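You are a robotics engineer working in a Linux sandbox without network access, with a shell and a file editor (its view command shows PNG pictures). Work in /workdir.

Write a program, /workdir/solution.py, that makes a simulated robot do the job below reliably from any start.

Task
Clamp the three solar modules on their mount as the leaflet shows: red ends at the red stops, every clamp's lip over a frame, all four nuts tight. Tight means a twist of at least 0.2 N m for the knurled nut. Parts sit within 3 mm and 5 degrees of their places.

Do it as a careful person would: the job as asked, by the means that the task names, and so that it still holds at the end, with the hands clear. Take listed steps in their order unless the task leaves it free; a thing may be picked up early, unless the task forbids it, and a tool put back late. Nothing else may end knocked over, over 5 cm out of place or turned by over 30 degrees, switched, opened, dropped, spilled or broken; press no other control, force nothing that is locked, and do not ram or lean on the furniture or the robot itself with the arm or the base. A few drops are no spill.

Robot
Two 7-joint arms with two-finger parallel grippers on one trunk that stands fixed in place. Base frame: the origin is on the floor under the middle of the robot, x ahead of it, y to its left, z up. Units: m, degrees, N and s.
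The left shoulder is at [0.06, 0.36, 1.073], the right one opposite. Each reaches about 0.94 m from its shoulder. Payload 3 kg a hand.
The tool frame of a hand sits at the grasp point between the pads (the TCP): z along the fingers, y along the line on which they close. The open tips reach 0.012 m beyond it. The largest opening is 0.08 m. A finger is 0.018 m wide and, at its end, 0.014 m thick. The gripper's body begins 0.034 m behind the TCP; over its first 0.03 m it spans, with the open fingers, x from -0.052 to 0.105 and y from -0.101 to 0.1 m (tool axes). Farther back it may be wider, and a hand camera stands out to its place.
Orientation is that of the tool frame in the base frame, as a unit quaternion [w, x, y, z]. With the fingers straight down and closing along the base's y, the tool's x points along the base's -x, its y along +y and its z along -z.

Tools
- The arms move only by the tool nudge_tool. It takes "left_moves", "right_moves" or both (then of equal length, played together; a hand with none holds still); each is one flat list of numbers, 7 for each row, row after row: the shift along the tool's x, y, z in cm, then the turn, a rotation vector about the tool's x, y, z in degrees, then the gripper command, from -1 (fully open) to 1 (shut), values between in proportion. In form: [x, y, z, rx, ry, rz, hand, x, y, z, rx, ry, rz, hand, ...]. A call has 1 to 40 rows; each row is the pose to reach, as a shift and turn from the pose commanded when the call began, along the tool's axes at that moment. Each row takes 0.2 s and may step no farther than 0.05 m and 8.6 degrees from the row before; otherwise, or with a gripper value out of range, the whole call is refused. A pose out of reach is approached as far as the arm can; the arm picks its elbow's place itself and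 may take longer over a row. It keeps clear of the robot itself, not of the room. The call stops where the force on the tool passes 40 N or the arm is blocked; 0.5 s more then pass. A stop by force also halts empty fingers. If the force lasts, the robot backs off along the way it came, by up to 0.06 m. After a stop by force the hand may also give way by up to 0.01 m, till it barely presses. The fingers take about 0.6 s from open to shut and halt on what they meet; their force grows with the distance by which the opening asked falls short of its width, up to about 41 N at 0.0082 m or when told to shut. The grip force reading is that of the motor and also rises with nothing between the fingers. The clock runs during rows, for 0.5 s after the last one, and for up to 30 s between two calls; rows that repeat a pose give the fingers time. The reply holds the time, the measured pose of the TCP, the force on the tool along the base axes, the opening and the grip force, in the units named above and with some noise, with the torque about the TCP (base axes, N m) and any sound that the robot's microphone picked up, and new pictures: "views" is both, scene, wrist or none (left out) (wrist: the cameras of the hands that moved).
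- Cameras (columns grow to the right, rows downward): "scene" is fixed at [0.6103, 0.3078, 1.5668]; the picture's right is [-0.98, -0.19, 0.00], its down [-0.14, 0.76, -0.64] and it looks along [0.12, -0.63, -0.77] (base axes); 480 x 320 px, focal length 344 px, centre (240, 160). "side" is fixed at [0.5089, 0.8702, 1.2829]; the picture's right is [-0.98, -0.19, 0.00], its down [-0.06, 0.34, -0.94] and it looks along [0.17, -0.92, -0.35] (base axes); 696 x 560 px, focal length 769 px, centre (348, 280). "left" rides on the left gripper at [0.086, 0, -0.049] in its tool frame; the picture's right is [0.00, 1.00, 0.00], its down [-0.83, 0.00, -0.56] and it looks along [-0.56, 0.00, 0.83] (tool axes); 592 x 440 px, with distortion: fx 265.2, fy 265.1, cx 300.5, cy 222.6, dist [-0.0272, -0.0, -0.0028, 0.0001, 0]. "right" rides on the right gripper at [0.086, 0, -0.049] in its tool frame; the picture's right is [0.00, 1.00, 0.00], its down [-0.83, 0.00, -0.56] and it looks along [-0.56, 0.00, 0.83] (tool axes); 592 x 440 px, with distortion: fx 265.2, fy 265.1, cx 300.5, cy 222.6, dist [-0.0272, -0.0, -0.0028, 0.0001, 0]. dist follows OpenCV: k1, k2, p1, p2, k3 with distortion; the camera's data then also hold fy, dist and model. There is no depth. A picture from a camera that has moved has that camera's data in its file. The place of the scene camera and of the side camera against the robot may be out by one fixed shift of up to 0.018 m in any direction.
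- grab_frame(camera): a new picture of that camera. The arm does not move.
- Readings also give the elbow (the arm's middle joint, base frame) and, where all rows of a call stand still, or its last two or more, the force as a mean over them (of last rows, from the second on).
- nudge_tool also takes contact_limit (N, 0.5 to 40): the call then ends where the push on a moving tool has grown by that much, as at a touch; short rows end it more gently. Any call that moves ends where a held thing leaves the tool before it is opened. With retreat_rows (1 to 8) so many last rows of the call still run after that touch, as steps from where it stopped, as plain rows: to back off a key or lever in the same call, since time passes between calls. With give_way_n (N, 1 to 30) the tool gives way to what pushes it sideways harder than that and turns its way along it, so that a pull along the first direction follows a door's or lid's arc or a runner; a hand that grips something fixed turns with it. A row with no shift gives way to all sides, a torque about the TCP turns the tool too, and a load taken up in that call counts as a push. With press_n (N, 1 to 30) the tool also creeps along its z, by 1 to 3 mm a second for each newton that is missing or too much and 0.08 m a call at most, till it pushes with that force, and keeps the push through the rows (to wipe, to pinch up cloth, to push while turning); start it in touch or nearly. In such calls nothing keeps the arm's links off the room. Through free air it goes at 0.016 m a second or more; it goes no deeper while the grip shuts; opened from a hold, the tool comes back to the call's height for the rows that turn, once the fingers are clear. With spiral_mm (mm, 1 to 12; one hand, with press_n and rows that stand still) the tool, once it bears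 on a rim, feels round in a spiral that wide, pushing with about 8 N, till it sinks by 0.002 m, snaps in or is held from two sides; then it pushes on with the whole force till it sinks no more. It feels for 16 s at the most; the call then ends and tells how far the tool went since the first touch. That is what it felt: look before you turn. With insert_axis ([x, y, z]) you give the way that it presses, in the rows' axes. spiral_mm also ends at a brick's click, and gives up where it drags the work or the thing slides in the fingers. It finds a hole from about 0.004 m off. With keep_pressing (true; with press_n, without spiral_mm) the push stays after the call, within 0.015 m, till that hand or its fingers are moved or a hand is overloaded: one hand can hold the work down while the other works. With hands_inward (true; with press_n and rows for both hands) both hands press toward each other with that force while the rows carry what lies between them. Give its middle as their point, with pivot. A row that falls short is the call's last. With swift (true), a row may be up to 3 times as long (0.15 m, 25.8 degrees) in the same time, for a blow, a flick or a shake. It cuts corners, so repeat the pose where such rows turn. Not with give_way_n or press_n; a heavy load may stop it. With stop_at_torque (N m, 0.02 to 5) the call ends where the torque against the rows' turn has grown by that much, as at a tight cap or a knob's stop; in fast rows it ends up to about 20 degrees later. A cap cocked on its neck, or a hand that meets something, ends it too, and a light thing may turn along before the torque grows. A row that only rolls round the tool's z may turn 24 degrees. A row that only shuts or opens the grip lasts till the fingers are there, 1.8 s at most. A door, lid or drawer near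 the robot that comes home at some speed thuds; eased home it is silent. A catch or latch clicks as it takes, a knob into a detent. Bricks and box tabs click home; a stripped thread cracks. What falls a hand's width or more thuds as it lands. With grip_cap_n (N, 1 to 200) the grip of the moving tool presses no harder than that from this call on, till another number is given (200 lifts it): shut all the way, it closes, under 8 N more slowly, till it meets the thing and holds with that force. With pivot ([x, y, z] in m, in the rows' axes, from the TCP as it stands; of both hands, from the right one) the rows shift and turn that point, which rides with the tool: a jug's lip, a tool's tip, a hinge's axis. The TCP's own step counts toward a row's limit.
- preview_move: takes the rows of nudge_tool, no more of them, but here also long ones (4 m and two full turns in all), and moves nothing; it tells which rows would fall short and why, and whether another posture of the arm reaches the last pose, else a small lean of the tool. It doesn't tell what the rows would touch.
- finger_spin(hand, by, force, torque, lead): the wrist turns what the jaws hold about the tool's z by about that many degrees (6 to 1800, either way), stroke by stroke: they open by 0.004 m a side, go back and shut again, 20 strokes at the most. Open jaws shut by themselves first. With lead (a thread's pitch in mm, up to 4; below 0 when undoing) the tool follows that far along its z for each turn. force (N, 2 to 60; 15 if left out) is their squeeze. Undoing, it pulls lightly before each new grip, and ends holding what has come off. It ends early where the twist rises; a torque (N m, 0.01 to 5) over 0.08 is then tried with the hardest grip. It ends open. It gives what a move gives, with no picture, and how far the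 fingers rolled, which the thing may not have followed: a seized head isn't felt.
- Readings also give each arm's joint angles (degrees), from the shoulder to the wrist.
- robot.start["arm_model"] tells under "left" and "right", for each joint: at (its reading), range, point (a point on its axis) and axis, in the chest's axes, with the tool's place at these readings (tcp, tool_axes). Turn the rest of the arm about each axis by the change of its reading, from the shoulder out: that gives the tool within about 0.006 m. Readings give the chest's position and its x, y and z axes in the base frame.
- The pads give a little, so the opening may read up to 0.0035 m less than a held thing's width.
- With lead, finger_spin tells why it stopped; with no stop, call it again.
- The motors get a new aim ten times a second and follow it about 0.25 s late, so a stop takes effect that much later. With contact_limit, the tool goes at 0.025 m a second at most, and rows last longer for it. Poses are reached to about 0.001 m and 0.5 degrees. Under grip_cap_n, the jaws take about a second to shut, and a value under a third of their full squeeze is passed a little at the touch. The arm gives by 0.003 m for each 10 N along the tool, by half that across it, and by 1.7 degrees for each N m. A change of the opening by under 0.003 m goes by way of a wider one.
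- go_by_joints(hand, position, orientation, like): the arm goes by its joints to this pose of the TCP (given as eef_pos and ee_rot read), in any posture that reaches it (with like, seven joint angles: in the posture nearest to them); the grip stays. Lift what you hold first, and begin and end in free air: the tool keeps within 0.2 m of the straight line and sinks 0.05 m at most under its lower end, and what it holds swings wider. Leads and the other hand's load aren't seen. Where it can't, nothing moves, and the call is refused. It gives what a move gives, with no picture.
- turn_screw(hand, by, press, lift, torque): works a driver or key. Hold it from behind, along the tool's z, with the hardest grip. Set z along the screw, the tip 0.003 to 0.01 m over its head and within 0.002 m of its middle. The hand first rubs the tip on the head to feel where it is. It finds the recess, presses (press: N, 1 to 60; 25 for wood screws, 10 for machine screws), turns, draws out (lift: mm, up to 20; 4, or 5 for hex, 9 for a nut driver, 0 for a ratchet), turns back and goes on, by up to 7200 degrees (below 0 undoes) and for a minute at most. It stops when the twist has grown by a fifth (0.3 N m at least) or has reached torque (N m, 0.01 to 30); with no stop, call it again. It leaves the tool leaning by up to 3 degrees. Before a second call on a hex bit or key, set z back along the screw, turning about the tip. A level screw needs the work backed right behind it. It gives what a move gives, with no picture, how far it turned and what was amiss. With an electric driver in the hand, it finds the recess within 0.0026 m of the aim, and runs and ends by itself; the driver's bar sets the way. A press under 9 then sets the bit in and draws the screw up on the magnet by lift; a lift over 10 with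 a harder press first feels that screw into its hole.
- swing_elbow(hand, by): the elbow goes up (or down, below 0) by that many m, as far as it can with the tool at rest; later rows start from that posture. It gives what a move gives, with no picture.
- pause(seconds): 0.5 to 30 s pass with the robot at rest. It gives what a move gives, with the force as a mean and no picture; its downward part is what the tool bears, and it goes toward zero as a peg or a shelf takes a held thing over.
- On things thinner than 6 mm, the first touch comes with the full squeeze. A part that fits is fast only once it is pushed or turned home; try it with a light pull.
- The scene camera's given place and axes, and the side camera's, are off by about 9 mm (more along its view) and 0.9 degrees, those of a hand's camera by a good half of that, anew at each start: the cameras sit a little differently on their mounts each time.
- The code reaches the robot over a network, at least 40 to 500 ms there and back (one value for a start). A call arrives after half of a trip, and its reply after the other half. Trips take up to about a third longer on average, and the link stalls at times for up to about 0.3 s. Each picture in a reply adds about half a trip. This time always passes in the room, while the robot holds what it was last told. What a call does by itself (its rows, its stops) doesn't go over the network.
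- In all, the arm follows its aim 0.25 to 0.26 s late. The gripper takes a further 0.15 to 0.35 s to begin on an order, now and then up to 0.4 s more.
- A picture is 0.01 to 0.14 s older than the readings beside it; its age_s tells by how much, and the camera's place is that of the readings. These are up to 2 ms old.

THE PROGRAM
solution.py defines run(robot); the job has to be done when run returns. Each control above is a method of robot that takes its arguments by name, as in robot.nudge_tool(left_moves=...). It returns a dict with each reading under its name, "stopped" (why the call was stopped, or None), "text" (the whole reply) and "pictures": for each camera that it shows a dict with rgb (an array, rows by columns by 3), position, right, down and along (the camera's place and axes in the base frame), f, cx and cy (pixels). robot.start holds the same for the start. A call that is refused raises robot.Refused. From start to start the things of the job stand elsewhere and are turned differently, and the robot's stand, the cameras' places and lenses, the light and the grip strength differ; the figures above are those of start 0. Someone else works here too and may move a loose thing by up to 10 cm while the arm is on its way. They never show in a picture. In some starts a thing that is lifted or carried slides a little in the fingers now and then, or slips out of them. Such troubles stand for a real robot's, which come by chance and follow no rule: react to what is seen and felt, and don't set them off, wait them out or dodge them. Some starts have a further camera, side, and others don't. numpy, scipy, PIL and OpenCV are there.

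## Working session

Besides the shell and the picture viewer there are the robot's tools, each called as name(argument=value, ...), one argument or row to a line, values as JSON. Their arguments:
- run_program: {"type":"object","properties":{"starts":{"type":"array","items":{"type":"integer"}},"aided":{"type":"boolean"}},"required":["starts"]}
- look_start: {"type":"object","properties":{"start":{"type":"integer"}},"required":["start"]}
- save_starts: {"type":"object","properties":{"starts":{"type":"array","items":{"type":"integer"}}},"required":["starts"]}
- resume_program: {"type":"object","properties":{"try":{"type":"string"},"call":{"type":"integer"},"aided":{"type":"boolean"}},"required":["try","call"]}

Start 0 reads:
clock: 0.0
left_eef_pos: [0.4087, -0.0392, 1.0701]
left_ee_rot: [0.0, 0.0, 1.0, 0.0]
left_ft_force: [0.0, 0.1, 0.2]
left_moment: [-0.02, 0.02, 0.02]
left_opening: 0.08
left_finger_force: 0.1
left_joint angles: [45.6, -2.8, 3.2, 122.1, 0.2, 60.8, 48.7]
left_elbow: [0.1014, 0.3069, 1.3921]
right_eef_pos: [0.3878, -0.4354, 1.0274]
right_ee_rot: [0.0, 0.0, 1.0, 0.0]
right_ft_force: [0.6, -0.2, 0.1]
right_moment: [-0.01, 0.01, -0.01]
right_opening: 0.0799
right_finger_force: 0.1
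right_joint angles: [-15.2, -35.7, 2.2, 159.2, 1.6, 56.5, -14.2]
right_elbow: [-0.0528, -0.3253, 1.3769]
chest position: [0.0001, -0.0002, 1.0729]
chest axes: [[1.0, 0.0, 0.0], [0.0, 1.0, 0.0], [0.0, 0.0, 1.0]]
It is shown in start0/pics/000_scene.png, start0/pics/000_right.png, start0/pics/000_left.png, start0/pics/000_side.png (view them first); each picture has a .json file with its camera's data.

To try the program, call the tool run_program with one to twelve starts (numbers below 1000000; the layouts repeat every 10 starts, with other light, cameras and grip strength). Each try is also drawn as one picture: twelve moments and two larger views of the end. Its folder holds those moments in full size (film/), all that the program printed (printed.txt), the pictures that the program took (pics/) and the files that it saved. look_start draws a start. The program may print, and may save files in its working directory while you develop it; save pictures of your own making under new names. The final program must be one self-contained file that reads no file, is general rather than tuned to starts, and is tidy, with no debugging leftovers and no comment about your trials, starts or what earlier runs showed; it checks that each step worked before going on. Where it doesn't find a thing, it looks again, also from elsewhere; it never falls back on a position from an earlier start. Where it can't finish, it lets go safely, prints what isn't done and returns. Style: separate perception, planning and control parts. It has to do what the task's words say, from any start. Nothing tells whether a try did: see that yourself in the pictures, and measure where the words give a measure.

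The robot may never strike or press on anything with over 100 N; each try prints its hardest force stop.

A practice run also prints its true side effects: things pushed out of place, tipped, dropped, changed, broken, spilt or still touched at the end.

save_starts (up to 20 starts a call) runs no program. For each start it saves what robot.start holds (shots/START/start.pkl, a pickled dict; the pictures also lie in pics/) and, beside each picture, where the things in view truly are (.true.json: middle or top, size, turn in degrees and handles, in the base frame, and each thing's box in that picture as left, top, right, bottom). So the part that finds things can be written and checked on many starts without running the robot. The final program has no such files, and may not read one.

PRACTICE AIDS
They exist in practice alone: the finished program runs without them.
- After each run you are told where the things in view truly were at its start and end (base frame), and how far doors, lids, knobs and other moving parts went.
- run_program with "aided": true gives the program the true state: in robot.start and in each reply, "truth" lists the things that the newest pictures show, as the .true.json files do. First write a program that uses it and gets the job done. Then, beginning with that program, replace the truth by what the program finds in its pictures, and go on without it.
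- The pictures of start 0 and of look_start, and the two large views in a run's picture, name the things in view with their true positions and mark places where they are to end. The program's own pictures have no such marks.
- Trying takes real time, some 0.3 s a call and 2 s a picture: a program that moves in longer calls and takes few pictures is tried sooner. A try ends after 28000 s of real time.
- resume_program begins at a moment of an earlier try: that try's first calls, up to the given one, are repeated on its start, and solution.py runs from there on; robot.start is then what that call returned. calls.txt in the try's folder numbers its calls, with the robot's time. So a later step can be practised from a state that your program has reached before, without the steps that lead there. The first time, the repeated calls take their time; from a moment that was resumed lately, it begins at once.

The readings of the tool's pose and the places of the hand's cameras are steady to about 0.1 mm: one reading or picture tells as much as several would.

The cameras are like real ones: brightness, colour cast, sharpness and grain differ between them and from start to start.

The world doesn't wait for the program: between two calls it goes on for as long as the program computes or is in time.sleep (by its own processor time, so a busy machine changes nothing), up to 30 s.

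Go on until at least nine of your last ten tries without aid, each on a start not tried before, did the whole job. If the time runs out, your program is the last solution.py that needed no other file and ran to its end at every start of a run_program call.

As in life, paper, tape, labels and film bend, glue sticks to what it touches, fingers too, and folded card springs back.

```bash
cd /workdir; ls -laR . | head -50; cat start0/pics/*.json | head -150; nproc; free -g; python3 -V; pip list 2>/dev/null
```

```text
.:
total 16
drwxr-xr-x  4 agent agent 4096 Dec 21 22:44 .
drwxr-xr-x 22 root  root  4096 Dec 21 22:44 ..
drwxr-xr-x  2 agent agent 4096 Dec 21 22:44 pics
drwxr-xr-x  3 agent agent 4096 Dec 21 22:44 start0

./pics:
total 8
drwxr-xr-x 2 agent agent 4096 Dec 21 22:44 .
drwxr-xr-x 4 agent agent 4096 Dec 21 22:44 ..

./start0:
total 12
drwxr-xr-x 3 agent agent 4096 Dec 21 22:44 .
drwxr-xr-x 4 agent agent 4096 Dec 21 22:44 ..
drwxr-xr-x 2 agent agent 4096 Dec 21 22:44 pics

./start0/pics:
total 1372
drwxr-xr-x 2 agent agent   4096 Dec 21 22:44 .
drwxr-xr-x 3 agent agent   4096 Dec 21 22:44 ..
-rw-r--r-- 1 agent agent    275 Jan  1  1970 000_left.json
-rw-r--r-- 1 agent agent 339658 Jan  1  1970 000_left.png
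-rw-r--r-- 1 agent agent    272 Jan  1  1970 000_right.json
-rw-r--r-- 1 agent agent 307482 Jan  1  1970 000_right.png
-rw-r--r-- 1 agent agent    198 Jan  1  1970 000_scene.json
-rw-r--r-- 1 agent agent 250283 Jan  1  1970 000_scene.png
-rw-r--r-- 1 agent agent    196 Jan  1  1970 000_side.json
-rw-r--r-- 1 agent agent 471367 Jan  1  1970 000_side.png
{"position": [0.3226, -0.0382, 1.1192], "right": [0.0009, 1.0, -0.0008], "down": [0.8272, -0.0003, 0.5619], "along": [0.5619, -0.0011, -0.8272], "f": 265.2, "cx": 300.5, "cy": 222.6, "fy": 265.1, "dist": [-0.0272, -0.0, -0.0028, 0.0001, 0], "model": "radial", "age_s": 0.031}{"position": [0.302, -0.4359, 1.0765], "right": [0.001, 1.0, -0.001], "down": [0.8272, -0.0002, 0.5619], "along": [0.5619, -0.0014, -0.8272], "f": 265.2, "cx": 300.5, "cy": 222.6, "fy": 265.1, "dist": [-0.0272, -0.0, -0.0028, 0.0001, 0], "model": "radial", "age_s": 0.026}{"position": [0.6103, 0.3078, 1.5668], "right": [-0.9824, -0.1867, 0.0], "down": [-0.1436, 0.7557, -0.639], "along": [0.1193, -0.6278, -0.7692], "f": 343.7, "cx": 240.0, "cy": 160.0, "age_s": 0.064}{"position": [0.5089, 0.8702, 1.2829], "right": [-0.9825, -0.1862, 0.0], "down": [-0.0643, 0.3396, -0.9384], "along": [0.1747, -0.922, -0.3456], "f": 769.3, "cx": 348.0, "cy": 280.0, "age_s": 0.1}2
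               total        used        free      shared  buff/cache   available
Mem:               3           0           3           0           0           3
Swap:              0           0           0
Python 3.13.15
```

View /workdir/start0/pics/000_scene.png

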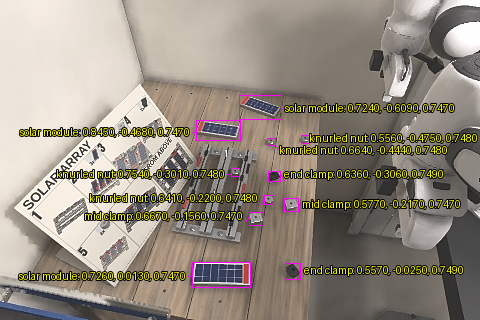

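View /workdir/start0/pics/000_right.png

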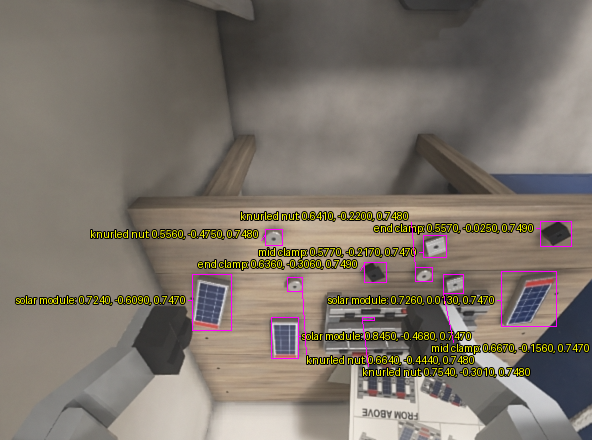

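View /workdir/start0/pics/000_left.png

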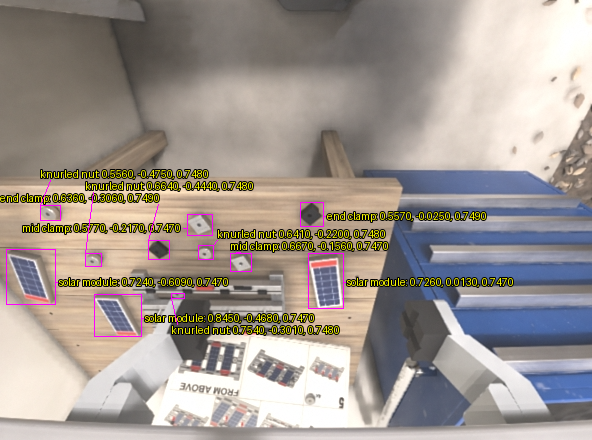

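View /workdir/start0/pics/000_side.png

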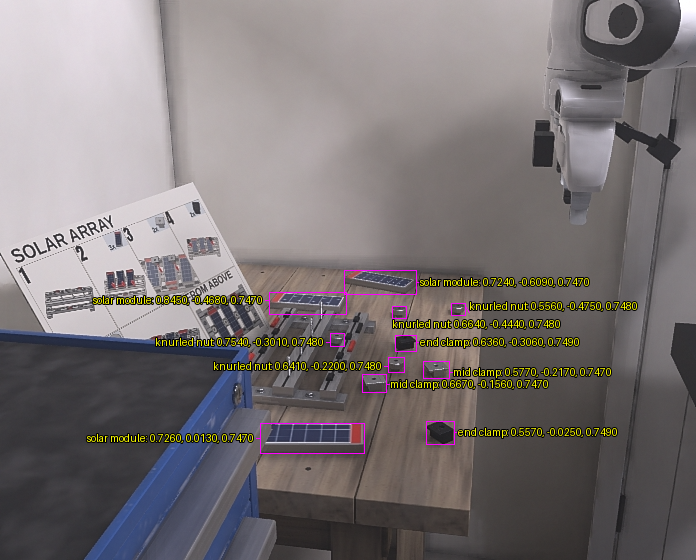

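save_starts(
  starts=[0,1,2,3,4,5,6,7,8,9,10,11,12,13,14,15,16,17,18,19],
)

```text
shots/0: start.pkl, pics/000_scene.true.json, pics/000_right.true.json, pics/000_left.true.json, pics/000_side.true.json
shots/1: start.pkl, pics/000_scene.true.json, pics/000_right.true.json, pics/000_left.true.json, pics/000_side.true.json
shots/2: start.pkl, pics/000_scene.true.json, pics/000_right.true.json, pics/000_left.true.json, pics/000_side.true.json
shots/3: start.pkl, pics/000_scene.true.json, pics/000_right.true.json, pics/000_left.true.json, pics/000_side.true.json
shots/4: start.pkl, pics/000_scene.true.json, pics/000_right.true.json, pics/000_left.true.json, pics/000_side.true.json
shots/5: start.pkl, pics/000_scene.true.json, pics/000_right.true.json, pics/000_left.true.json, pics/000_side.true.json
shots/6: start.pkl, pics/000_scene.true.json, pics/000_right.true.json, pics/000_left.true.json, pics/000_side.true.json
shots/7: start.pkl, pics/000_scene.true.json, pics/000_right.true.json, pics/000_left.true.json, pics/000_side.true.json
shots/8: start.pkl, pics/000_scene.true.json, pics/000_right.true.json, pics/000_left.true.json, pics/000_side.true.json
shots/9: start.pkl, pics/000_scene.true.json, pics/000_right.true.json, pics/000_left.true.json, pics/000_side.true.json
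shots/10: start.pkl, pics/000_scene.true.json, pics/000_right.true.json, pics/000_left.true.json, pics/000_side.true.json
shots/11: start.pkl, pics/000_scene.true.json, pics/000_right.true.json, pics/000_left.true.json, pics/000_side.true.json
shots/12: start.pkl, pics/000_scene.true.json, pics/000_right.true.json, pics/000_left.true.json, pics/000_side.true.json
shots/13: start.pkl, pics/000_scene.true.json, pics/000_right.true.json, pics/000_left.true.json, pics/000_side.true.json
shots/14: start.pkl, pics/000_scene.true.json, pics/000_right.true.json, pics/000_left.true.json, pics/000_side.true.json
shots/15: start.pkl, pics/000_scene.true.json, pics/000_right.true.json, pics/000_left.true.json, pics/000_side.true.json
shots/16: start.pkl, pics/000_scene.true.json, pics/000_right.true.json, pics/000_left.true.json, pics/000_side.true.json
shots/17: start.pkl, pics/000_scene.true.json, pics/000_right.true.json, pics/000_left.true.json, pics/000_side.true.json
shots/18: start.pkl, pics/000_scene.true.json, pics/000_right.true.json, pics/000_left.true.json, pics/000_side.true.json
shots/19: start.pkl, pics/000_scene.true.json, pics/000_right.true.json, pics/000_left.true.json, pics/000_side.true.json
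```

look_start(
  start=1,
)

```text
clock: 0.0
left_eef_pos: [0.4822, -0.053, 1.0202]
left_ee_rot: [0.0, 0.0, 1.0, 0.0]
left_ft_force: [-0.3, 0.4, -0.8]
left_moment: [-0.01, 0.02, -0.03]
left_opening: 0.0799
left_finger_force: 0.0
left_joint angles: [39.6, 10.1, 5.0, 113.3, -1.0, 56.6, 45.1]
left_elbow: [0.159, 0.2687, 1.3714]
right_eef_pos: [0.4096, -0.3936, 1.0263]
right_ee_rot: [0.0, 0.0, 1.0, 0.0]
right_ft_force: [0.0, -0.4, 0.0]
right_moment: [-0.01, -0.02, 0.01]
right_opening: 0.0799
right_finger_force: 0.2
right_joint angles: [-8.2, -32.4, 2.8, 157.0, 1.8, 55.3, -6.9]
right_elbow: [-0.0374, -0.3441, 1.3811]
chest position: [0.0001, -0.0003, 1.073]
chest axes: [[1.0, 0.0, 0.0], [0.0, 1.0, 0.0], [0.0, 0.0, 1.0]]
pictures: runs/002_start1/pics/000_scene.png, runs/002_start1/pics/000_right.png, runs/002_start1/pics/000_left.png, runs/002_start1/pics/000_side.png
```

```bash
cd /workdir; cat shots/0/pics/000_scene.true.json; echo; ls shots/0/pics shots/1/pics; python3 -c "
import pickle
d=pickle.load(open('shots/0/start.pkl','rb'))
for k,v in d.items():
    if k=='pictures':
        for c,p in v.items(): print(c,{a:(b if a!='rgb' else b.shape) for a,b in p.items()})
    else: print(k,repr(v))
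"; python3 -c "
import numpy,scipy,cv2,PIL;print(numpy.__version__,scipy.__version__,cv2.__version__,PIL.__version__)"; python3 -c "import matplotlib"; python3 -c "import torch"; python3 -c "import sklearn"; which gcc g++ cc
```

```text
{"time_s": 0.0, "things": [{"name": "solar module", "centre": [0.726, 0.013, 0.747], "size": [0.055, 0.14, 0.014], "yaw": 99.0, "tilt": 0, "foot_top_z": [0.74, 0.754], "box": [192, 262, 250, 287]}, {"name": "solar module", "centre": [0.845, -0.468, 0.747], "size": [0.055, 0.14, 0.014], "yaw": -91.0, "tilt": 0, "foot_top_z": [0.74, 0.754], "box": [196, 120, 240, 140]}, {"name": "solar module", "centre": [0.724, -0.609, 0.747], "size": [0.055, 0.14, 0.014], "yaw": -108.0, "tilt": 0, "foot_top_z": [0.74, 0.754], "box": [239, 95, 281, 119]}, {"name": "end clamp", "centre": [0.557, -0.025, 0.749], "size": [0.025, 0.028, 0.018], "yaw": 45.0, "tilt": 0, "foot_top_z": [0.74, 0.758], "box": [285, 263, 300, 279]}, {"name": "mid clamp", "centre": [0.577, -0.217, 0.747], "size": [0.032, 0.028, 0.015], "yaw": -155.0, "tilt": 0, "foot_top_z": [0.74, 0.755], "box": [284, 198, 298, 211]}, {"name": "mid clamp", "centre": [0.667, -0.156, 0.747], "size": [0.032, 0.028, 0.015], "yaw": -158.0, "tilt": 0, "foot_top_z": [0.74, 0.755], "box": [249, 212, 263, 225]}, {"name": "end clamp", "centre": [0.636, -0.306, 0.749], "size": [0.025, 0.028, 0.018], "yaw": 123.0, "tilt": 0, "foot_top_z": [0.74, 0.758], "box": [268, 171, 280, 181]}, {"name": "knurled nut", "centre": [0.641, -0.22, 0.748], "size": [0.025, 0.025, 0.017], "yaw": 105.0, "tilt": 0, "foot_top_z": [0.74, 0.757], "box": [264, 195, 273, 204]}, {"name": "knurled nut", "centre": [0.664, -0.444, 0.748], "size": [0.025, 0.025, 0.017], "yaw": 22.0, "tilt": 0, "foot_top_z": [0.74, 0.757], "box": [267, 138, 275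, 145]}, {"name": "knurled nut", "centre": [0.754, -0.301, 0.748], "size": [0.025, 0.025, 0.017], "yaw": 36.0, "tilt": 0, "foot_top_z": [0.74, 0.757], "box": [231, 168, 239, 176]}, {"name": "knurled nut", "centre": [0.556, -0.475, 0.748], "size": [0.025, 0.025, 0.017], "yaw": -130.0, "tilt": 0, "foot_top_z": [0.74, 0.757], "box": [301, 135, 309, 143]}]}
shots/0/pics:
000_left.json
000_left.png
000_left.true.json
000_right.json
000_right.png
000_right.true.json
000_scene.json
000_scene.png
000_scene.true.json
000_side.json
000_side.png
000_side.true.json

shots/1/pics:
000_left.json
000_left.png
000_left.true.json
000_right.json
000_right.png
000_right.true.json
000_scene.json
000_scene.png
000_scene.true.json
000_side.json
000_side.png
000_side.true.json
stopped None
text 'clock: 0.0\nleft_eef_pos: [0.4087, -0.0392, 1.0701]\nleft_ee_rot: [0.0, 0.0, 1.0, 0.0]\nleft_ft_force: [0.0, 0.1, 0.2]\nleft_moment: [-0.02, 0.02, 0.02]\nleft_opening: 0.08\nleft_finger_force: 0.1\nleft_joint angles: [45.6, -2.8, 3.2, 122.1, 0.2, 60.8, 48.7]\nleft_elbow: [0.1014, 0.3069, 1.3921]\nright_eef_pos: [0.3878, -0.4354, 1.0274]\nright_ee_rot: [0.0, 0.0, 1.0, 0.0]\nright_ft_force: [0.6, -0.2, 0.1]\nright_moment: [-0.01, 0.01, -0.01]\nright_opening: 0.0799\nright_finger_force: 0.1\nright_joint angles: [-15.2, -35.7, 2.2, 159.2, 1.6, 56.5, -14.2]\nright_elbow: [-0.0528, -0.3253, 1.3769]\nchest position: [0.0001, -0.0002, 1.0729]\nchest axes: [[1.0, 0.0, 0.0], [0.0, 1.0, 0.0], [0.0, 0.0, 1.0]]'
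clock 0.0
left_eef_pos [0.4087, -0.0392, 1.0701]
left_ee_rot [0.0, 0.0, 1.0, 0.0]
left_ft_force [0.0, 0.1, 0.2]
left_moment [-0.02, 0.02, 0.02]
left_opening 0.08
left_finger_force 0.1
left_joint angles [45.6, -2.8, 3.2, 122.1, 0.2, 60.8, 48.7]
left_elbow [0.1014, 0.3069, 1.3921]
right_eef_pos [0.3878, -0.4354, 1.0274]
right_ee_rot [0.0, 0.0, 1.0, 0.0]
right_ft_force [0.6, -0.2, 0.1]
right_moment [-0.01, 0.01, -0.01]
right_opening 0.0799
right_finger_force 0.1
right_joint angles [-15.2, -35.7, 2.2, 159.2, 1.6, 56.5, -14.2]
right_elbow [-0.0528, -0.3253, 1.3769]
chest position [0.0001, -0.0002, 1.0729]
chest axes [[1.0, 0.0, 0.0], [0.0, 1.0, 0.0], [0.0, 0.0, 1.0]]
scene {'position': array([0.6103, 0.3078, 1.5668]), 'right': array([-0.9824, -0.1867,  0.    ]), 'down': array([-0.1436,  0.7557, -0.639 ]), 'along': array([ 0.1193, -0.6278, -0.7692]), 'f': 343.7, 'cx': 240.0, 'cy': 160.0, 'age_s': 0.064, 'rgb': (320, 480, 3)}
right {'position': array([ 0.302 , -0.4359,  1.0765]), 'right': array([ 0.001,  1.   , -0.001]), 'down': array([ 8.272e-01, -2.000e-04,  5.619e-01]), 'along': array([ 0.5619, -0.0014, -0.8272]), 'f': 265.2, 'cx': 300.5, 'cy': 222.6, 'fy': 265.1, 'dist': array([-0.0272, -0.    , -0.0028,  0.0001,  0.    ]), 'model': 'radial', 'age_s': 0.026, 'rgb': (440, 592, 3)}
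left {'position': array([ 0.3226, -0.0382,  1.1192]), 'right': array([ 9.e-04,  1.e+00, -8.e-04]), 'down': array([ 8.272e-01, -3.000e-04,  5.619e-01]), 'along': array([ 0.5619, -0.0011, -0.8272]), 'f': 265.2, 'cx': 300.5, 'cy': 222.6, 'fy': 265.1, 'dist': array([-0.0272, -0.    , -0.0028,  0.0001,  0.    ]), 'model': 'radial', 'age_s': 0.031, 'rgb': (440, 592, 3)}
side {'position': array([0.5089, 0.8702, 1.2829]), 'right': array([-0.9825, -0.1862,  0.    ]), 'down': array([-0.0643,  0.3396, -0.9384]), 'along': array([ 0.1747, -0.922 , -0.3456]), 'f': 769.3, 'cx': 348.0, 'cy': 280.0, 'age_s': 0.1, 'rgb': (560, 696, 3)}
arm_model {'left': {'at': [45.6, -2.85, 3.24, 122.09, 0.18, 60.76, 48.74], 'range': [[-164.0, 164.0], [-99.0, 99.0], [-164.0, 164.0], [6.0, 174.0], [-164.0, 164.0], [-33.0, 179.0], [-209.0, 119.0]], 'point': [[0.06, 0.36, 0.0], [0.06, 0.36, 0.0], [0.049, 0.3712, 0.3156], [0.1032, 0.3092, 0.3197], [0.3506, 0.0268, 0.2041], [0.3506, 0.0268, 0.2041], [0.4086, -0.0393, 0.0971]], 'axis': [[0.0, 0.0, -1.0], [0.7144, 0.6997, 0.0], [0.0348, -0.0355, -0.9988], [0.7528, 0.6583, 0.0028], [-0.5754, 0.6559, 0.4885], [0.7518, 0.6594, 0.0], [0.0, 0.0, 1.0]], 'slides': [False, False, False, False, False, False, False], 'tcp': [0.4086, -0.0393, -0.0029], 'tool_axes': [[-1.0, 0.0001, 0.0], [0.0001, 1.0, 0.0], [0.0, 0.0, -1.0]]}, 'right': {'at': [-15.17, -35.74, 2.25, 159.22, 1.57, 56.52, -14.21], 'range': [[-164.0, 164.0], [-99.0, 99.0], [-164.0, 164.0], [6.0, 174.0], [-164.0, 164.0], [-33.0, 179.0], [-209.0, 119.0]], 'point': [[0.06, -0.36, 0.0], [0.06, -0.36, 0.0], [-0.1182, -0.3117, 0.2565], [-0.0527, -0.3261, 0.3046], [0.3024, -0.4137, 0.1616], [0.3024, -0.4137, 0.1616], [0.3877, -0.4353, 0.0546]], 'axis': [[0.0, 0.0, 1.0], [0.2617, 0.9651, 0.0], [-0.5638, 0.1529, 0.8116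], [0.2308, 0.9727, -0.0229], [0.8085, -0.2048, -0.5517], [0.2456, 0.9694, 0.0], [-0.0001, 0.0, -1.0]], 'slides': [False, False, False, False, False, False, False], 'tcp': [0.3877, -0.4353, -0.0454], 'tool_axes': [[-1.0, 0.0001, 0.0001], [0.0001, 1.0, 0.0], [-0.0001, 0.0, -1.0]]}}
2.3.5 1.16.1 4.12.0 12.3.0Traceback (most recent call last):
  File "<string>", line 1, in <module>
    import matplotlib
ModuleNotFoundError: No module named 'matplotlib'
Traceback (most recent call last):
  File "<string>", line 1, in <module>
    import torch
ModuleNotFoundError: No module named 'torch'
Traceback (most recent call last):
  File "<string>", line 1, in <module>
    import sklearn
ModuleNotFoundError: No module named 'sklearn'
which: no gcc in (/usr/local/sbin:/usr/local/bin:/usr/sbin:/usr/bin:/sbin:/bin)
which: no g++ in (/usr/local/sbin:/usr/local/bin:/usr/sbin:/usr/bin:/sbin:/bin)
which: no cc in (/usr/local/sbin:/usr/local/bin:/usr/sbin:/usr/bin:/sbin:/bin)
```

View /workdir/runs/002_start1/pics/000_scene.png

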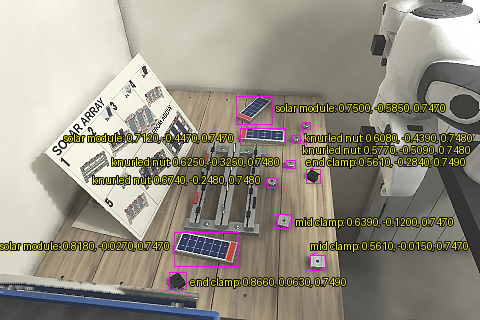

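```bash
cd /workdir; mkdir -p view; python3 -c "
import pickle,json,numpy as np,cv2
ims=[]
for s in range(10):
    d=pickle.load(open(f'shots/{s}/start.pkl','rb'))
    im=d['pictures']['scene']['rgb']
    ims.append(cv2.resize(im[40:320,0:400],None,fx=1.5,fy=1.5,interpolation=cv2.INTER_CUBIC))
ims+= [ims[0]*0]*2
cv2.imwrite('view/all_a.png',np.vstack([np.hstack(ims[i*3:i*3+3]) for i in range(4)])[:,:,::-1])
for s in range(20):
    d=pickle.load(open(f'shots/{s}/start.pkl','rb'))
    print(s,d['left_eef_pos'],d['right_eef_pos'],d['chest position'],{c:(p['rgb'].shape,p['f']) for c,p in d['pictures'].items()})
    if s<12:
        T={}
        for c in d['pictures']:
            for t in json.load(open(f'shots/{s}/pics/000_{c}.true.json'))['things']:
                T[tuple(t['centre'])]=t
        for t in sorted(T.values(),key=lambda t:t['name']): print('    ',t['name'],t['centre'],t['size'],t['yaw'],t['tilt'],t['foot_top_z'])
"
```

```text
0 [0.4087, -0.0392, 1.0701] [0.3878, -0.4354, 1.0274] [0.0001, -0.0002, 1.0729] {'scene': ((320, 480, 3), 343.7), 'right': ((440, 592, 3), 265.2), 'left': ((440, 592, 3), 265.2), 'side': ((560, 696, 3), 769.3)}
     end clamp [0.557, -0.025, 0.749] [0.025, 0.028, 0.018] 45.0 0 [0.74, 0.758]
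     end clamp [0.636, -0.306, 0.749] [0.025, 0.028, 0.018] 123.0 0 [0.74, 0.758]
     knurled nut [0.641, -0.22, 0.748] [0.025, 0.025, 0.017] 105.0 0 [0.74, 0.757]
     knurled nut [0.664, -0.444, 0.748] [0.025, 0.025, 0.017] 22.0 0 [0.74, 0.757]
     knurled nut [0.754, -0.301, 0.748] [0.025, 0.025, 0.017] 36.0 0 [0.74, 0.757]
     knurled nut [0.556, -0.475, 0.748] [0.025, 0.025, 0.017] -130.0 0 [0.74, 0.757]
     mid clamp [0.577, -0.217, 0.747] [0.032, 0.028, 0.015] -155.0 0 [0.74, 0.755]
     mid clamp [0.667, -0.156, 0.747] [0.032, 0.028, 0.015] -158.0 0 [0.74, 0.755]
     solar module [0.726, 0.013, 0.747] [0.055, 0.14, 0.014] 99.0 0 [0.74, 0.754]
     solar module [0.845, -0.468, 0.747] [0.055, 0.14, 0.014] -91.0 0 [0.74, 0.754]
     solar module [0.724, -0.609, 0.747] [0.055, 0.14, 0.014] -108.0 0 [0.74, 0.754]
1 [0.4822, -0.053, 1.0202] [0.4096, -0.3936, 1.0263] [0.0001, -0.0003, 1.073] {'scene': ((320, 480, 3), 357.5), 'right': ((440, 592, 3), 265.2), 'left': ((440, 592, 3), 265.2), 'side': ((560, 696, 3), 769.3)}
     end clamp [0.866, 0.063, 0.749] [0.025, 0.028, 0.018] 44.0 0 [0.74, 0.758]
     end clamp [0.561, -0.284, 0.749] [0.025, 0.028, 0.018] -124.0 0 [0.74, 0.758]
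     knurled nut [0.674, -0.248, 0.748] [0.025, 0.025, 0.017] -12.0 0 [0.74, 0.757]
     knurled nut [0.625, -0.325, 0.748] [0.025, 0.025, 0.017] 16.0 0 [0.74, 0.757]
     knurled nut [0.608, -0.439, 0.748] [0.025, 0.025, 0.017] 51.0 0 [0.74, 0.757]
     knurled nut [0.577, -0.509, 0.748] [0.025, 0.025, 0.017] 42.0 0 [0.74, 0.757]
     mid clamp [0.639, -0.12, 0.747] [0.032, 0.028, 0.015] 79.0 0 [0.74, 0.755]
     mid clamp [0.561, -0.015, 0.747] [0.032, 0.028, 0.015] -179.0 0 [0.74, 0.755]
     solar module [0.818, -0.027, 0.747] [0.055, 0.14, 0.014] 83.0 0 [0.74, 0.754]
     solar module [0.712, -0.447, 0.747] [0.055, 0.14, 0.014] -91.0 0 [0.74, 0.754]
     solar module [0.75, -0.585, 0.747] [0.055, 0.14, 0.014] -29.0 0 [0.74, 0.754]
2 [0.6378, 0.0004, 1.0976] [0.4588, -0.5171, 1.0054] [-0.0001, 0.0, 1.0729] {'scene': ((320, 480, 3), 439.6), 'right': ((440, 592, 3), 265.2), 'left': ((440, 592, 3), 265.2), 'side': ((560, 696, 3), 769.3)}
     end clamp [0.567, 0.08, 0.749] [0.025, 0.028, 0.018] 135.0 0 [0.74, 0.758]
     end clamp [0.691, -0.214, 0.749] [0.025, 0.028, 0.018] 2.0 0 [0.74, 0.758]
     knurled nut [0.696, -0.271, 0.748] [0.025, 0.025, 0.017] -2.0 0 [0.74, 0.757]
     knurled nut [0.625, -0.295, 0.748] [0.025, 0.025, 0.017] -111.0 0 [0.74, 0.757]
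     knurled nut [0.612, -0.379, 0.748] [0.025, 0.025, 0.017] 51.0 0 [0.74, 0.757]
     knurled nut [0.671, -0.464, 0.748] [0.025, 0.025, 0.017] -131.0 0 [0.74, 0.757]
     mid clamp [0.609, -0.08, 0.747] [0.032, 0.028, 0.015] -45.0 0 [0.74, 0.755]
     mid clamp [0.602, -0.203, 0.747] [0.032, 0.028, 0.015] -19.0 0 [0.74, 0.755]
     solar module [0.687, 0.008, 0.747] [0.055, 0.14, 0.014] -97.0 0 [0.74, 0.754]
     solar module [0.795, -0.429, 0.747] [0.055, 0.14, 0.014] 105.0 0 [0.74, 0.754]
     solar module [0.75, -0.579, 0.747] [0.055, 0.14, 0.014] -18.0 0 [0.74, 0.754]
3 [0.4819, 0.056, 1.0409] [0.4134, -0.3857, 1.1049] [-0.0001, 0.0, 1.073] {'scene': ((320, 480, 3), 341.9), 'right': ((440, 592, 3), 265.2), 'left': ((440, 592, 3), 265.2), 'side': ((560, 696, 3), 670.9)}
     end clamp [0.623, -0.009, 0.749] [0.025, 0.028, 0.018] -154.0 0 [0.74, 0.758]
     end clamp [0.625, -0.195, 0.749] [0.025, 0.028, 0.018] 71.0 0 [0.74, 0.758]
     knurled nut [0.758, -0.214, 0.748] [0.025, 0.025, 0.017] 103.0 0 [0.74, 0.757]
     knurled nut [0.613, -0.317, 0.748] [0.025, 0.025, 0.017] -120.0 0 [0.74, 0.757]
     knurled nut [0.643, -0.373, 0.748] [0.025, 0.025, 0.017] 123.0 0 [0.74, 0.757]
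     knurled nut [0.584, -0.369, 0.748] [0.025, 0.025, 0.017] -171.0 0 [0.74, 0.757]
     mid clamp [0.599, -0.098, 0.747] [0.032, 0.028, 0.015] 115.0 0 [0.74, 0.755]
     mid clamp [0.685, -0.082, 0.747] [0.032, 0.028, 0.015] -73.0 0 [0.74, 0.755]
     solar module [0.804, 0.063, 0.747] [0.055, 0.14, 0.014] 128.0 0 [0.74, 0.754]
     solar module [0.828, -0.416, 0.747] [0.055, 0.14, 0.014] -65.0 0 [0.74, 0.754]
     solar module [0.742, -0.538, 0.747] [0.055, 0.14, 0.014] -88.0 0 [0.74, 0.754]
4 [0.6481, 0.1211, 1.1059] [0.4455, -0.3433, 1.0225] [-0.0001, -0.0001, 1.0731] {'scene': ((320, 480, 3), 320.1), 'right': ((440, 592, 3), 265.2), 'left': ((440, 592, 3), 265.2), 'side': ((560, 696, 3), 688.3)}
     end clamp [0.674, -0.015, 0.749] [0.025, 0.028, 0.018] -153.0 0 [0.74, 0.758]
     end clamp [0.676, -0.204, 0.749] [0.025, 0.028, 0.018] 87.0 0 [0.74, 0.758]
     knurled nut [0.644, -0.369, 0.748] [0.025, 0.025, 0.017] 162.0 0 [0.74, 0.757]
     knurled nut [0.605, -0.201, 0.748] [0.025, 0.025, 0.017] 166.0 0 [0.74, 0.757]
     knurled nut [0.572, -0.285, 0.748] [0.025, 0.025, 0.017] 161.0 0 [0.74, 0.757]
     knurled nut [0.577, -0.39, 0.748] [0.025, 0.025, 0.017] 49.0 0 [0.74, 0.757]
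     mid clamp [0.617, 0.048, 0.747] [0.032, 0.028, 0.015] 159.0 0 [0.74, 0.755]
     mid clamp [0.652, -0.152, 0.747] [0.032, 0.028, 0.015] 94.0 0 [0.74, 0.755]
     solar module [0.837, 0.028, 0.747] [0.055, 0.14, 0.014] -160.0 0 [0.74, 0.754]
     solar module [0.693, -0.477, 0.747] [0.055, 0.14, 0.014] 83.0 0 [0.74, 0.754]
     solar module [0.779, -0.598, 0.747] [0.055, 0.14, 0.014] -64.0 0 [0.74, 0.754]
5 [0.5516, 0.0012, 1.0547] [0.4366, -0.3326, 1.083] [0.0001, 0.0, 1.0729] {'scene': ((320, 480, 3), 362.1), 'right': ((440, 592, 3), 265.2), 'left': ((440, 592, 3), 265.2), 'side': ((560, 696, 3), 769.3)}
     end clamp [0.624, 0.09, 0.749] [0.025, 0.028, 0.018] 140.0 0 [0.74, 0.758]
     end clamp [0.694, -0.285, 0.749] [0.025, 0.028, 0.018] -173.0 0 [0.74, 0.758]
     knurled nut [0.55, -0.226, 0.748] [0.025, 0.025, 0.017] -37.0 0 [0.74, 0.757]
     knurled nut [0.551, -0.297, 0.748] [0.025, 0.025, 0.017] 161.0 0 [0.74, 0.757]
     knurled nut [0.623, -0.407, 0.748] [0.025, 0.025, 0.017] -87.0 0 [0.74, 0.757]
     knurled nut [0.549, -0.374, 0.748] [0.025, 0.025, 0.017] -160.0 0 [0.74, 0.757]
     mid clamp [0.587, 0.004, 0.747] [0.032, 0.028, 0.015] 146.0 0 [0.74, 0.755]
     mid clamp [0.691, -0.203, 0.747] [0.032, 0.028, 0.015] 18.0 0 [0.74, 0.755]
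     solar module [0.847, 0.043, 0.747] [0.055, 0.14, 0.014] -106.0 0 [0.74, 0.754]
     solar module [0.795, -0.431, 0.747] [0.055, 0.14, 0.014] -106.0 0 [0.74, 0.754]
     solar module [0.744, -0.568, 0.747] [0.055, 0.14, 0.014] 158.0 0 [0.74, 0.754]
6 [0.5843, 0.0338, 1.0471] [0.4142, -0.4647, 1.071] [0.0, 0.0001, 1.0729] {'scene': ((320, 480, 3), 302.3), 'right': ((440, 592, 3), 265.2), 'left': ((440, 592, 3), 265.2), 'side': ((560, 696, 3), 664.8)}
     end clamp [0.563, 0.06, 0.749] [0.025, 0.028, 0.018] 54.0 0 [0.74, 0.758]
     end clamp [0.557, -0.195, 0.749] [0.025, 0.028, 0.018] 77.0 0 [0.74, 0.758]
     knurled nut [0.756, -0.145, 0.748] [0.025, 0.025, 0.017] 91.0 0 [0.74, 0.757]
     knurled nut [0.751, -0.319, 0.748] [0.025, 0.025, 0.017] 85.0 0 [0.74, 0.757]
     knurled nut [0.611, -0.336, 0.748] [0.025, 0.025, 0.017] -164.0 0 [0.74, 0.757]
     knurled nut [0.668, -0.449, 0.748] [0.025, 0.025, 0.017] 67.0 0 [0.74, 0.757]
     mid clamp [0.601, -0.103, 0.747] [0.032, 0.028, 0.015] 30.0 0 [0.74, 0.755]
     mid clamp [0.59, -0.027, 0.747] [0.032, 0.028, 0.015] -157.0 0 [0.74, 0.755]
     solar module [0.826, 0.043, 0.747] [0.055, 0.14, 0.014] 116.0 0 [0.74, 0.754]
     solar module [0.906, -0.463, 0.747] [0.055, 0.14, 0.014] -90.0 0 [0.74, 0.754]
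     solar module [0.731, -0.551, 0.747] [0.055, 0.14, 0.014] 111.0 0 [0.74, 0.754]
7 [0.5451, 0.029, 1.0797] [0.4079, -0.4015, 1.06] [-0.0, -0.0001, 1.0729] {'scene': ((320, 480, 3), 308.2), 'right': ((440, 592, 3), 265.2), 'left': ((440, 592, 3), 265.2), 'side': ((560, 696, 3), 729.5)}
     end clamp [0.631, -0.041, 0.749] [0.025, 0.028, 0.018] -40.0 0 [0.74, 0.758]
     end clamp [0.644, -0.226, 0.749] [0.025, 0.028, 0.018] 41.0 0 [0.74, 0.758]
     knurled nut [0.573, -0.253, 0.748] [0.025, 0.025, 0.017] 58.0 0 [0.74, 0.757]
     knurled nut [0.614, -0.35, 0.748] [0.025, 0.025, 0.017] -73.0 0 [0.74, 0.757]
     knurled nut [0.632, -0.283, 0.748] [0.025, 0.025, 0.017] 93.0 0 [0.74, 0.757]
     knurled nut [0.593, -0.427, 0.748] [0.025, 0.025, 0.017] -171.0 0 [0.74, 0.757]
     mid clamp [0.545, -0.073, 0.747] [0.032, 0.028, 0.015] 5.0 0 [0.74, 0.755]
     mid clamp [0.654, -0.157, 0.747] [0.032, 0.028, 0.015] -83.0 0 [0.74, 0.755]
     solar module [0.751, 0.014, 0.747] [0.055, 0.14, 0.014] -133.0 0 [0.74, 0.754]
     solar module [0.703, -0.443, 0.747] [0.055, 0.14, 0.014] -88.0 0 [0.74, 0.754]
     solar module [0.688, -0.588, 0.747] [0.055, 0.14, 0.014] -140.0 0 [0.74, 0.754]
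8 [0.4089, 0.0358, 1.0771] [0.5073, -0.3227, 1.0751] [0.0001, 0.0, 1.073] {'scene': ((320, 480, 3), 363.4), 'right': ((440, 592, 3), 265.2), 'left': ((440, 592, 3), 265.2), 'side': ((560, 696, 3), 769.3)}
     end clamp [0.673, 0.13, 0.749] [0.025, 0.028, 0.018] -65.0 0 [0.74, 0.758]
     end clamp [0.58, -0.154, 0.749] [0.025, 0.028, 0.018] 156.0 0 [0.74, 0.758]
     knurled nut [0.645, -0.185, 0.748] [0.025, 0.025, 0.017] 148.0 0 [0.74, 0.757]
     knurled nut [0.755, -0.2, 0.748] [0.025, 0.025, 0.017] -135.0 0 [0.74, 0.757]
     knurled nut [0.684, -0.267, 0.748] [0.025, 0.025, 0.017] -118.0 0 [0.74, 0.757]
     knurled nut [0.632, -0.26, 0.748] [0.025, 0.025, 0.017] -4.0 0 [0.74, 0.757]
     mid clamp [0.683, 0.005, 0.747] [0.032, 0.028, 0.015] 106.0 0 [0.74, 0.755]
     mid clamp [0.654, -0.111, 0.747] [0.032, 0.028, 0.015] 100.0 0 [0.74, 0.755]
     solar module [0.863, 0.066, 0.747] [0.055, 0.14, 0.014] 35.0 0 [0.74, 0.754]
     solar module [0.776, -0.393, 0.747] [0.055, 0.14, 0.014] -85.0 0 [0.74, 0.754]
     solar module [0.848, -0.48, 0.747] [0.055, 0.14, 0.014] -87.0 0 [0.74, 0.754]
9 [0.5151, 0.0833, 1.0301] [0.5079, -0.4014, 1.0844] [-0.0, -0.0001, 1.073] {'scene': ((320, 480, 3), 322.6), 'right': ((440, 592, 3), 265.2), 'left': ((440, 592, 3), 265.2), 'side': ((560, 696, 3), 769.3)}
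     end clamp [0.6, 0.077, 0.749] [0.025, 0.028, 0.018] -152.0 0 [0.74, 0.758]
     end clamp [0.653, -0.106, 0.749] [0.025, 0.028, 0.018] 80.0 0 [0.74, 0.758]
     knurled nut [0.646, -0.176, 0.748] [0.025, 0.025, 0.017] 126.0 0 [0.74, 0.757]
     knurled nut [0.619, -0.265, 0.748] [0.025, 0.025, 0.017] 56.0 0 [0.74, 0.757]
     knurled nut [0.669, -0.418, 0.748] [0.025, 0.025, 0.017] -92.0 0 [0.74, 0.757]
     knurled nut [0.552, -0.358, 0.748] [0.025, 0.025, 0.017] -93.0 0 [0.74, 0.757]
     mid clamp [0.67, -0.04, 0.747] [0.032, 0.028, 0.015] 17.0 0 [0.74, 0.755]
     mid clamp [0.868, -0.032, 0.747] [0.032, 0.028, 0.015] -13.0 0 [0.74, 0.755]
     solar module [0.832, 0.049, 0.747] [0.055, 0.14, 0.014] -96.0 0 [0.74, 0.754]
     solar module [0.802, -0.462, 0.747] [0.055, 0.14, 0.014] -71.0 0 [0.74, 0.754]
     solar module [0.655, -0.596, 0.747] [0.055, 0.14, 0.014] 158.0 0 [0.74, 0.754]
10 [0.6362, -0.0042, 1.1046] [0.3535, -0.3789, 1.1068] [-0.0001, 0.0003, 1.0729] {'scene': ((320, 480, 3), 439.6), 'right': ((440, 592, 3), 265.2), 'left': ((440, 592, 3), 265.2), 'side': ((560, 696, 3), 769.3)}
     end clamp [0.557, -0.025, 0.749] [0.025, 0.028, 0.018] 45.0 0 [0.74, 0.758]
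     end clamp [0.636, -0.306, 0.749] [0.025, 0.028, 0.018] 123.0 0 [0.74, 0.758]
     knurled nut [0.641, -0.22, 0.748] [0.025, 0.025, 0.017] 105.0 0 [0.74, 0.757]
     knurled nut [0.664, -0.444, 0.748] [0.025, 0.025, 0.017] 22.0 0 [0.74, 0.757]
     knurled nut [0.754, -0.301, 0.748] [0.025, 0.025, 0.017] 36.0 0 [0.74, 0.757]
     knurled nut [0.556, -0.475, 0.748] [0.025, 0.025, 0.017] -130.0 0 [0.74, 0.757]
     mid clamp [0.577, -0.217, 0.747] [0.032, 0.028, 0.015] -155.0 0 [0.74, 0.755]
     mid clamp [0.667, -0.156, 0.747] [0.032, 0.028, 0.015] -158.0 0 [0.74, 0.755]
     solar module [0.726, 0.013, 0.747] [0.055, 0.14, 0.014] 99.0 0 [0.74, 0.754]
     solar module [0.845, -0.468, 0.747] [0.055, 0.14, 0.014] -91.0 0 [0.74, 0.754]
     solar module [0.724, -0.609, 0.747] [0.055, 0.14, 0.014] -108.0 0 [0.74, 0.754]
11 [0.4089, -0.0354, 1.0648] [0.4593, -0.5211, 1.1072] [-0.0001, -0.0002, 1.073] {'scene': ((320, 480, 3), 374.9), 'right': ((440, 592, 3), 265.2), 'left': ((440, 592, 3), 265.2), 'side': ((560, 696, 3), 769.3)}
     end clamp [0.866, 0.063, 0.749] [0.025, 0.028, 0.018] 44.0 0 [0.74, 0.758]
     end clamp [0.561, -0.284, 0.749] [0.025, 0.028, 0.018] -124.0 0 [0.74, 0.758]
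     knurled nut [0.674, -0.248, 0.748] [0.025, 0.025, 0.017] -12.0 0 [0.74, 0.757]
     knurled nut [0.625, -0.325, 0.748] [0.025, 0.025, 0.017] 16.0 0 [0.74, 0.757]
     knurled nut [0.608, -0.439, 0.748] [0.025, 0.025, 0.017] 51.0 0 [0.74, 0.757]
     knurled nut [0.577, -0.509, 0.748] [0.025, 0.025, 0.017] 42.0 0 [0.74, 0.757]
     mid clamp [0.639, -0.12, 0.747] [0.032, 0.028, 0.015] 79.0 0 [0.74, 0.755]
     mid clamp [0.561, -0.015, 0.747] [0.032, 0.028, 0.015] -179.0 0 [0.74, 0.755]
     solar module [0.818, -0.027, 0.747] [0.055, 0.14, 0.014] 83.0 0 [0.74, 0.754]
     solar module [0.712, -0.447, 0.747] [0.055, 0.14, 0.014] -91.0 0 [0.74, 0.754]
     solar module [0.75, -0.585, 0.747] [0.055, 0.14, 0.014] -29.0 0 [0.74, 0.754]
12 [0.5385, 0.0283, 1.0249] [0.471, -0.4717, 1.0266] [0.0, 0.0002, 1.073] {'scene': ((320, 480, 3), 367.1), 'right': ((440, 592, 3), 265.2), 'left': ((440, 592, 3), 265.2), 'side': ((560, 696, 3), 769.3)}
13 [0.4846, 0.0203, 1.0755] [0.4542, -0.4259, 1.0166] [-0.0001, 0.0001, 1.0731] {'scene': ((320, 480, 3), 357.3), 'right': ((440, 592, 3), 265.2), 'left': ((440, 592, 3), 265.2), 'side': ((560, 696, 3), 769.3)}
14 [0.6721, 0.122, 1.0789] [0.4504, -0.3134, 1.0961] [-0.0001, -0.0001, 1.0731] {'scene': ((320, 480, 3), 439.6), 'right': ((440, 592, 3), 265.2), 'left': ((440, 592, 3), 265.2), 'side': ((560, 696, 3), 700.2)}
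15 [0.6622, 0.0169, 1.0223] [0.5138, -0.4052, 1.067] [0.0002, 0.0001, 1.0731] {'scene': ((320, 480, 3), 317.0), 'right': ((440, 592, 3), 265.2), 'left': ((440, 592, 3), 265.2), 'side': ((560, 696, 3), 699.6)}
16 [0.6565, -0.0021, 1.0734] [0.4178, -0.4631, 1.0839] [-0.0001, -0.0001, 1.0731] {'scene': ((320, 480, 3), 425.5), 'right': ((440, 592, 3), 265.2), 'left': ((440, 592, 3), 265.2), 'side': ((560, 696, 3), 769.3)}
17 [0.4824, 0.0516, 1.0047] [0.3697, -0.4172, 1.0842] [0.0001, -0.0001, 1.0729] {'scene': ((320, 480, 3), 305.5), 'right': ((440, 592, 3), 265.2), 'left': ((440, 592, 3), 265.2), 'side': ((560, 696, 3), 769.3)}
18 [0.515, 0.0817, 1.0119] [0.4043, -0.333, 1.0439] [0.0002, -0.0, 1.0729] {'scene': ((320, 480, 3), 323.4), 'right': ((440, 592, 3), 265.2), 'left': ((440, 592, 3), 265.2), 'side': ((560, 696, 3), 652.8)}
19 [0.4851, 0.0042, 1.0051] [0.3809, -0.4025, 1.0081] [-0.0, -0.0001, 1.073] {'scene': ((320, 480, 3), 340.1), 'right': ((440, 592, 3), 265.2), 'left': ((440, 592, 3), 265.2), 'side': ((560, 696, 3), 670.2)}
```

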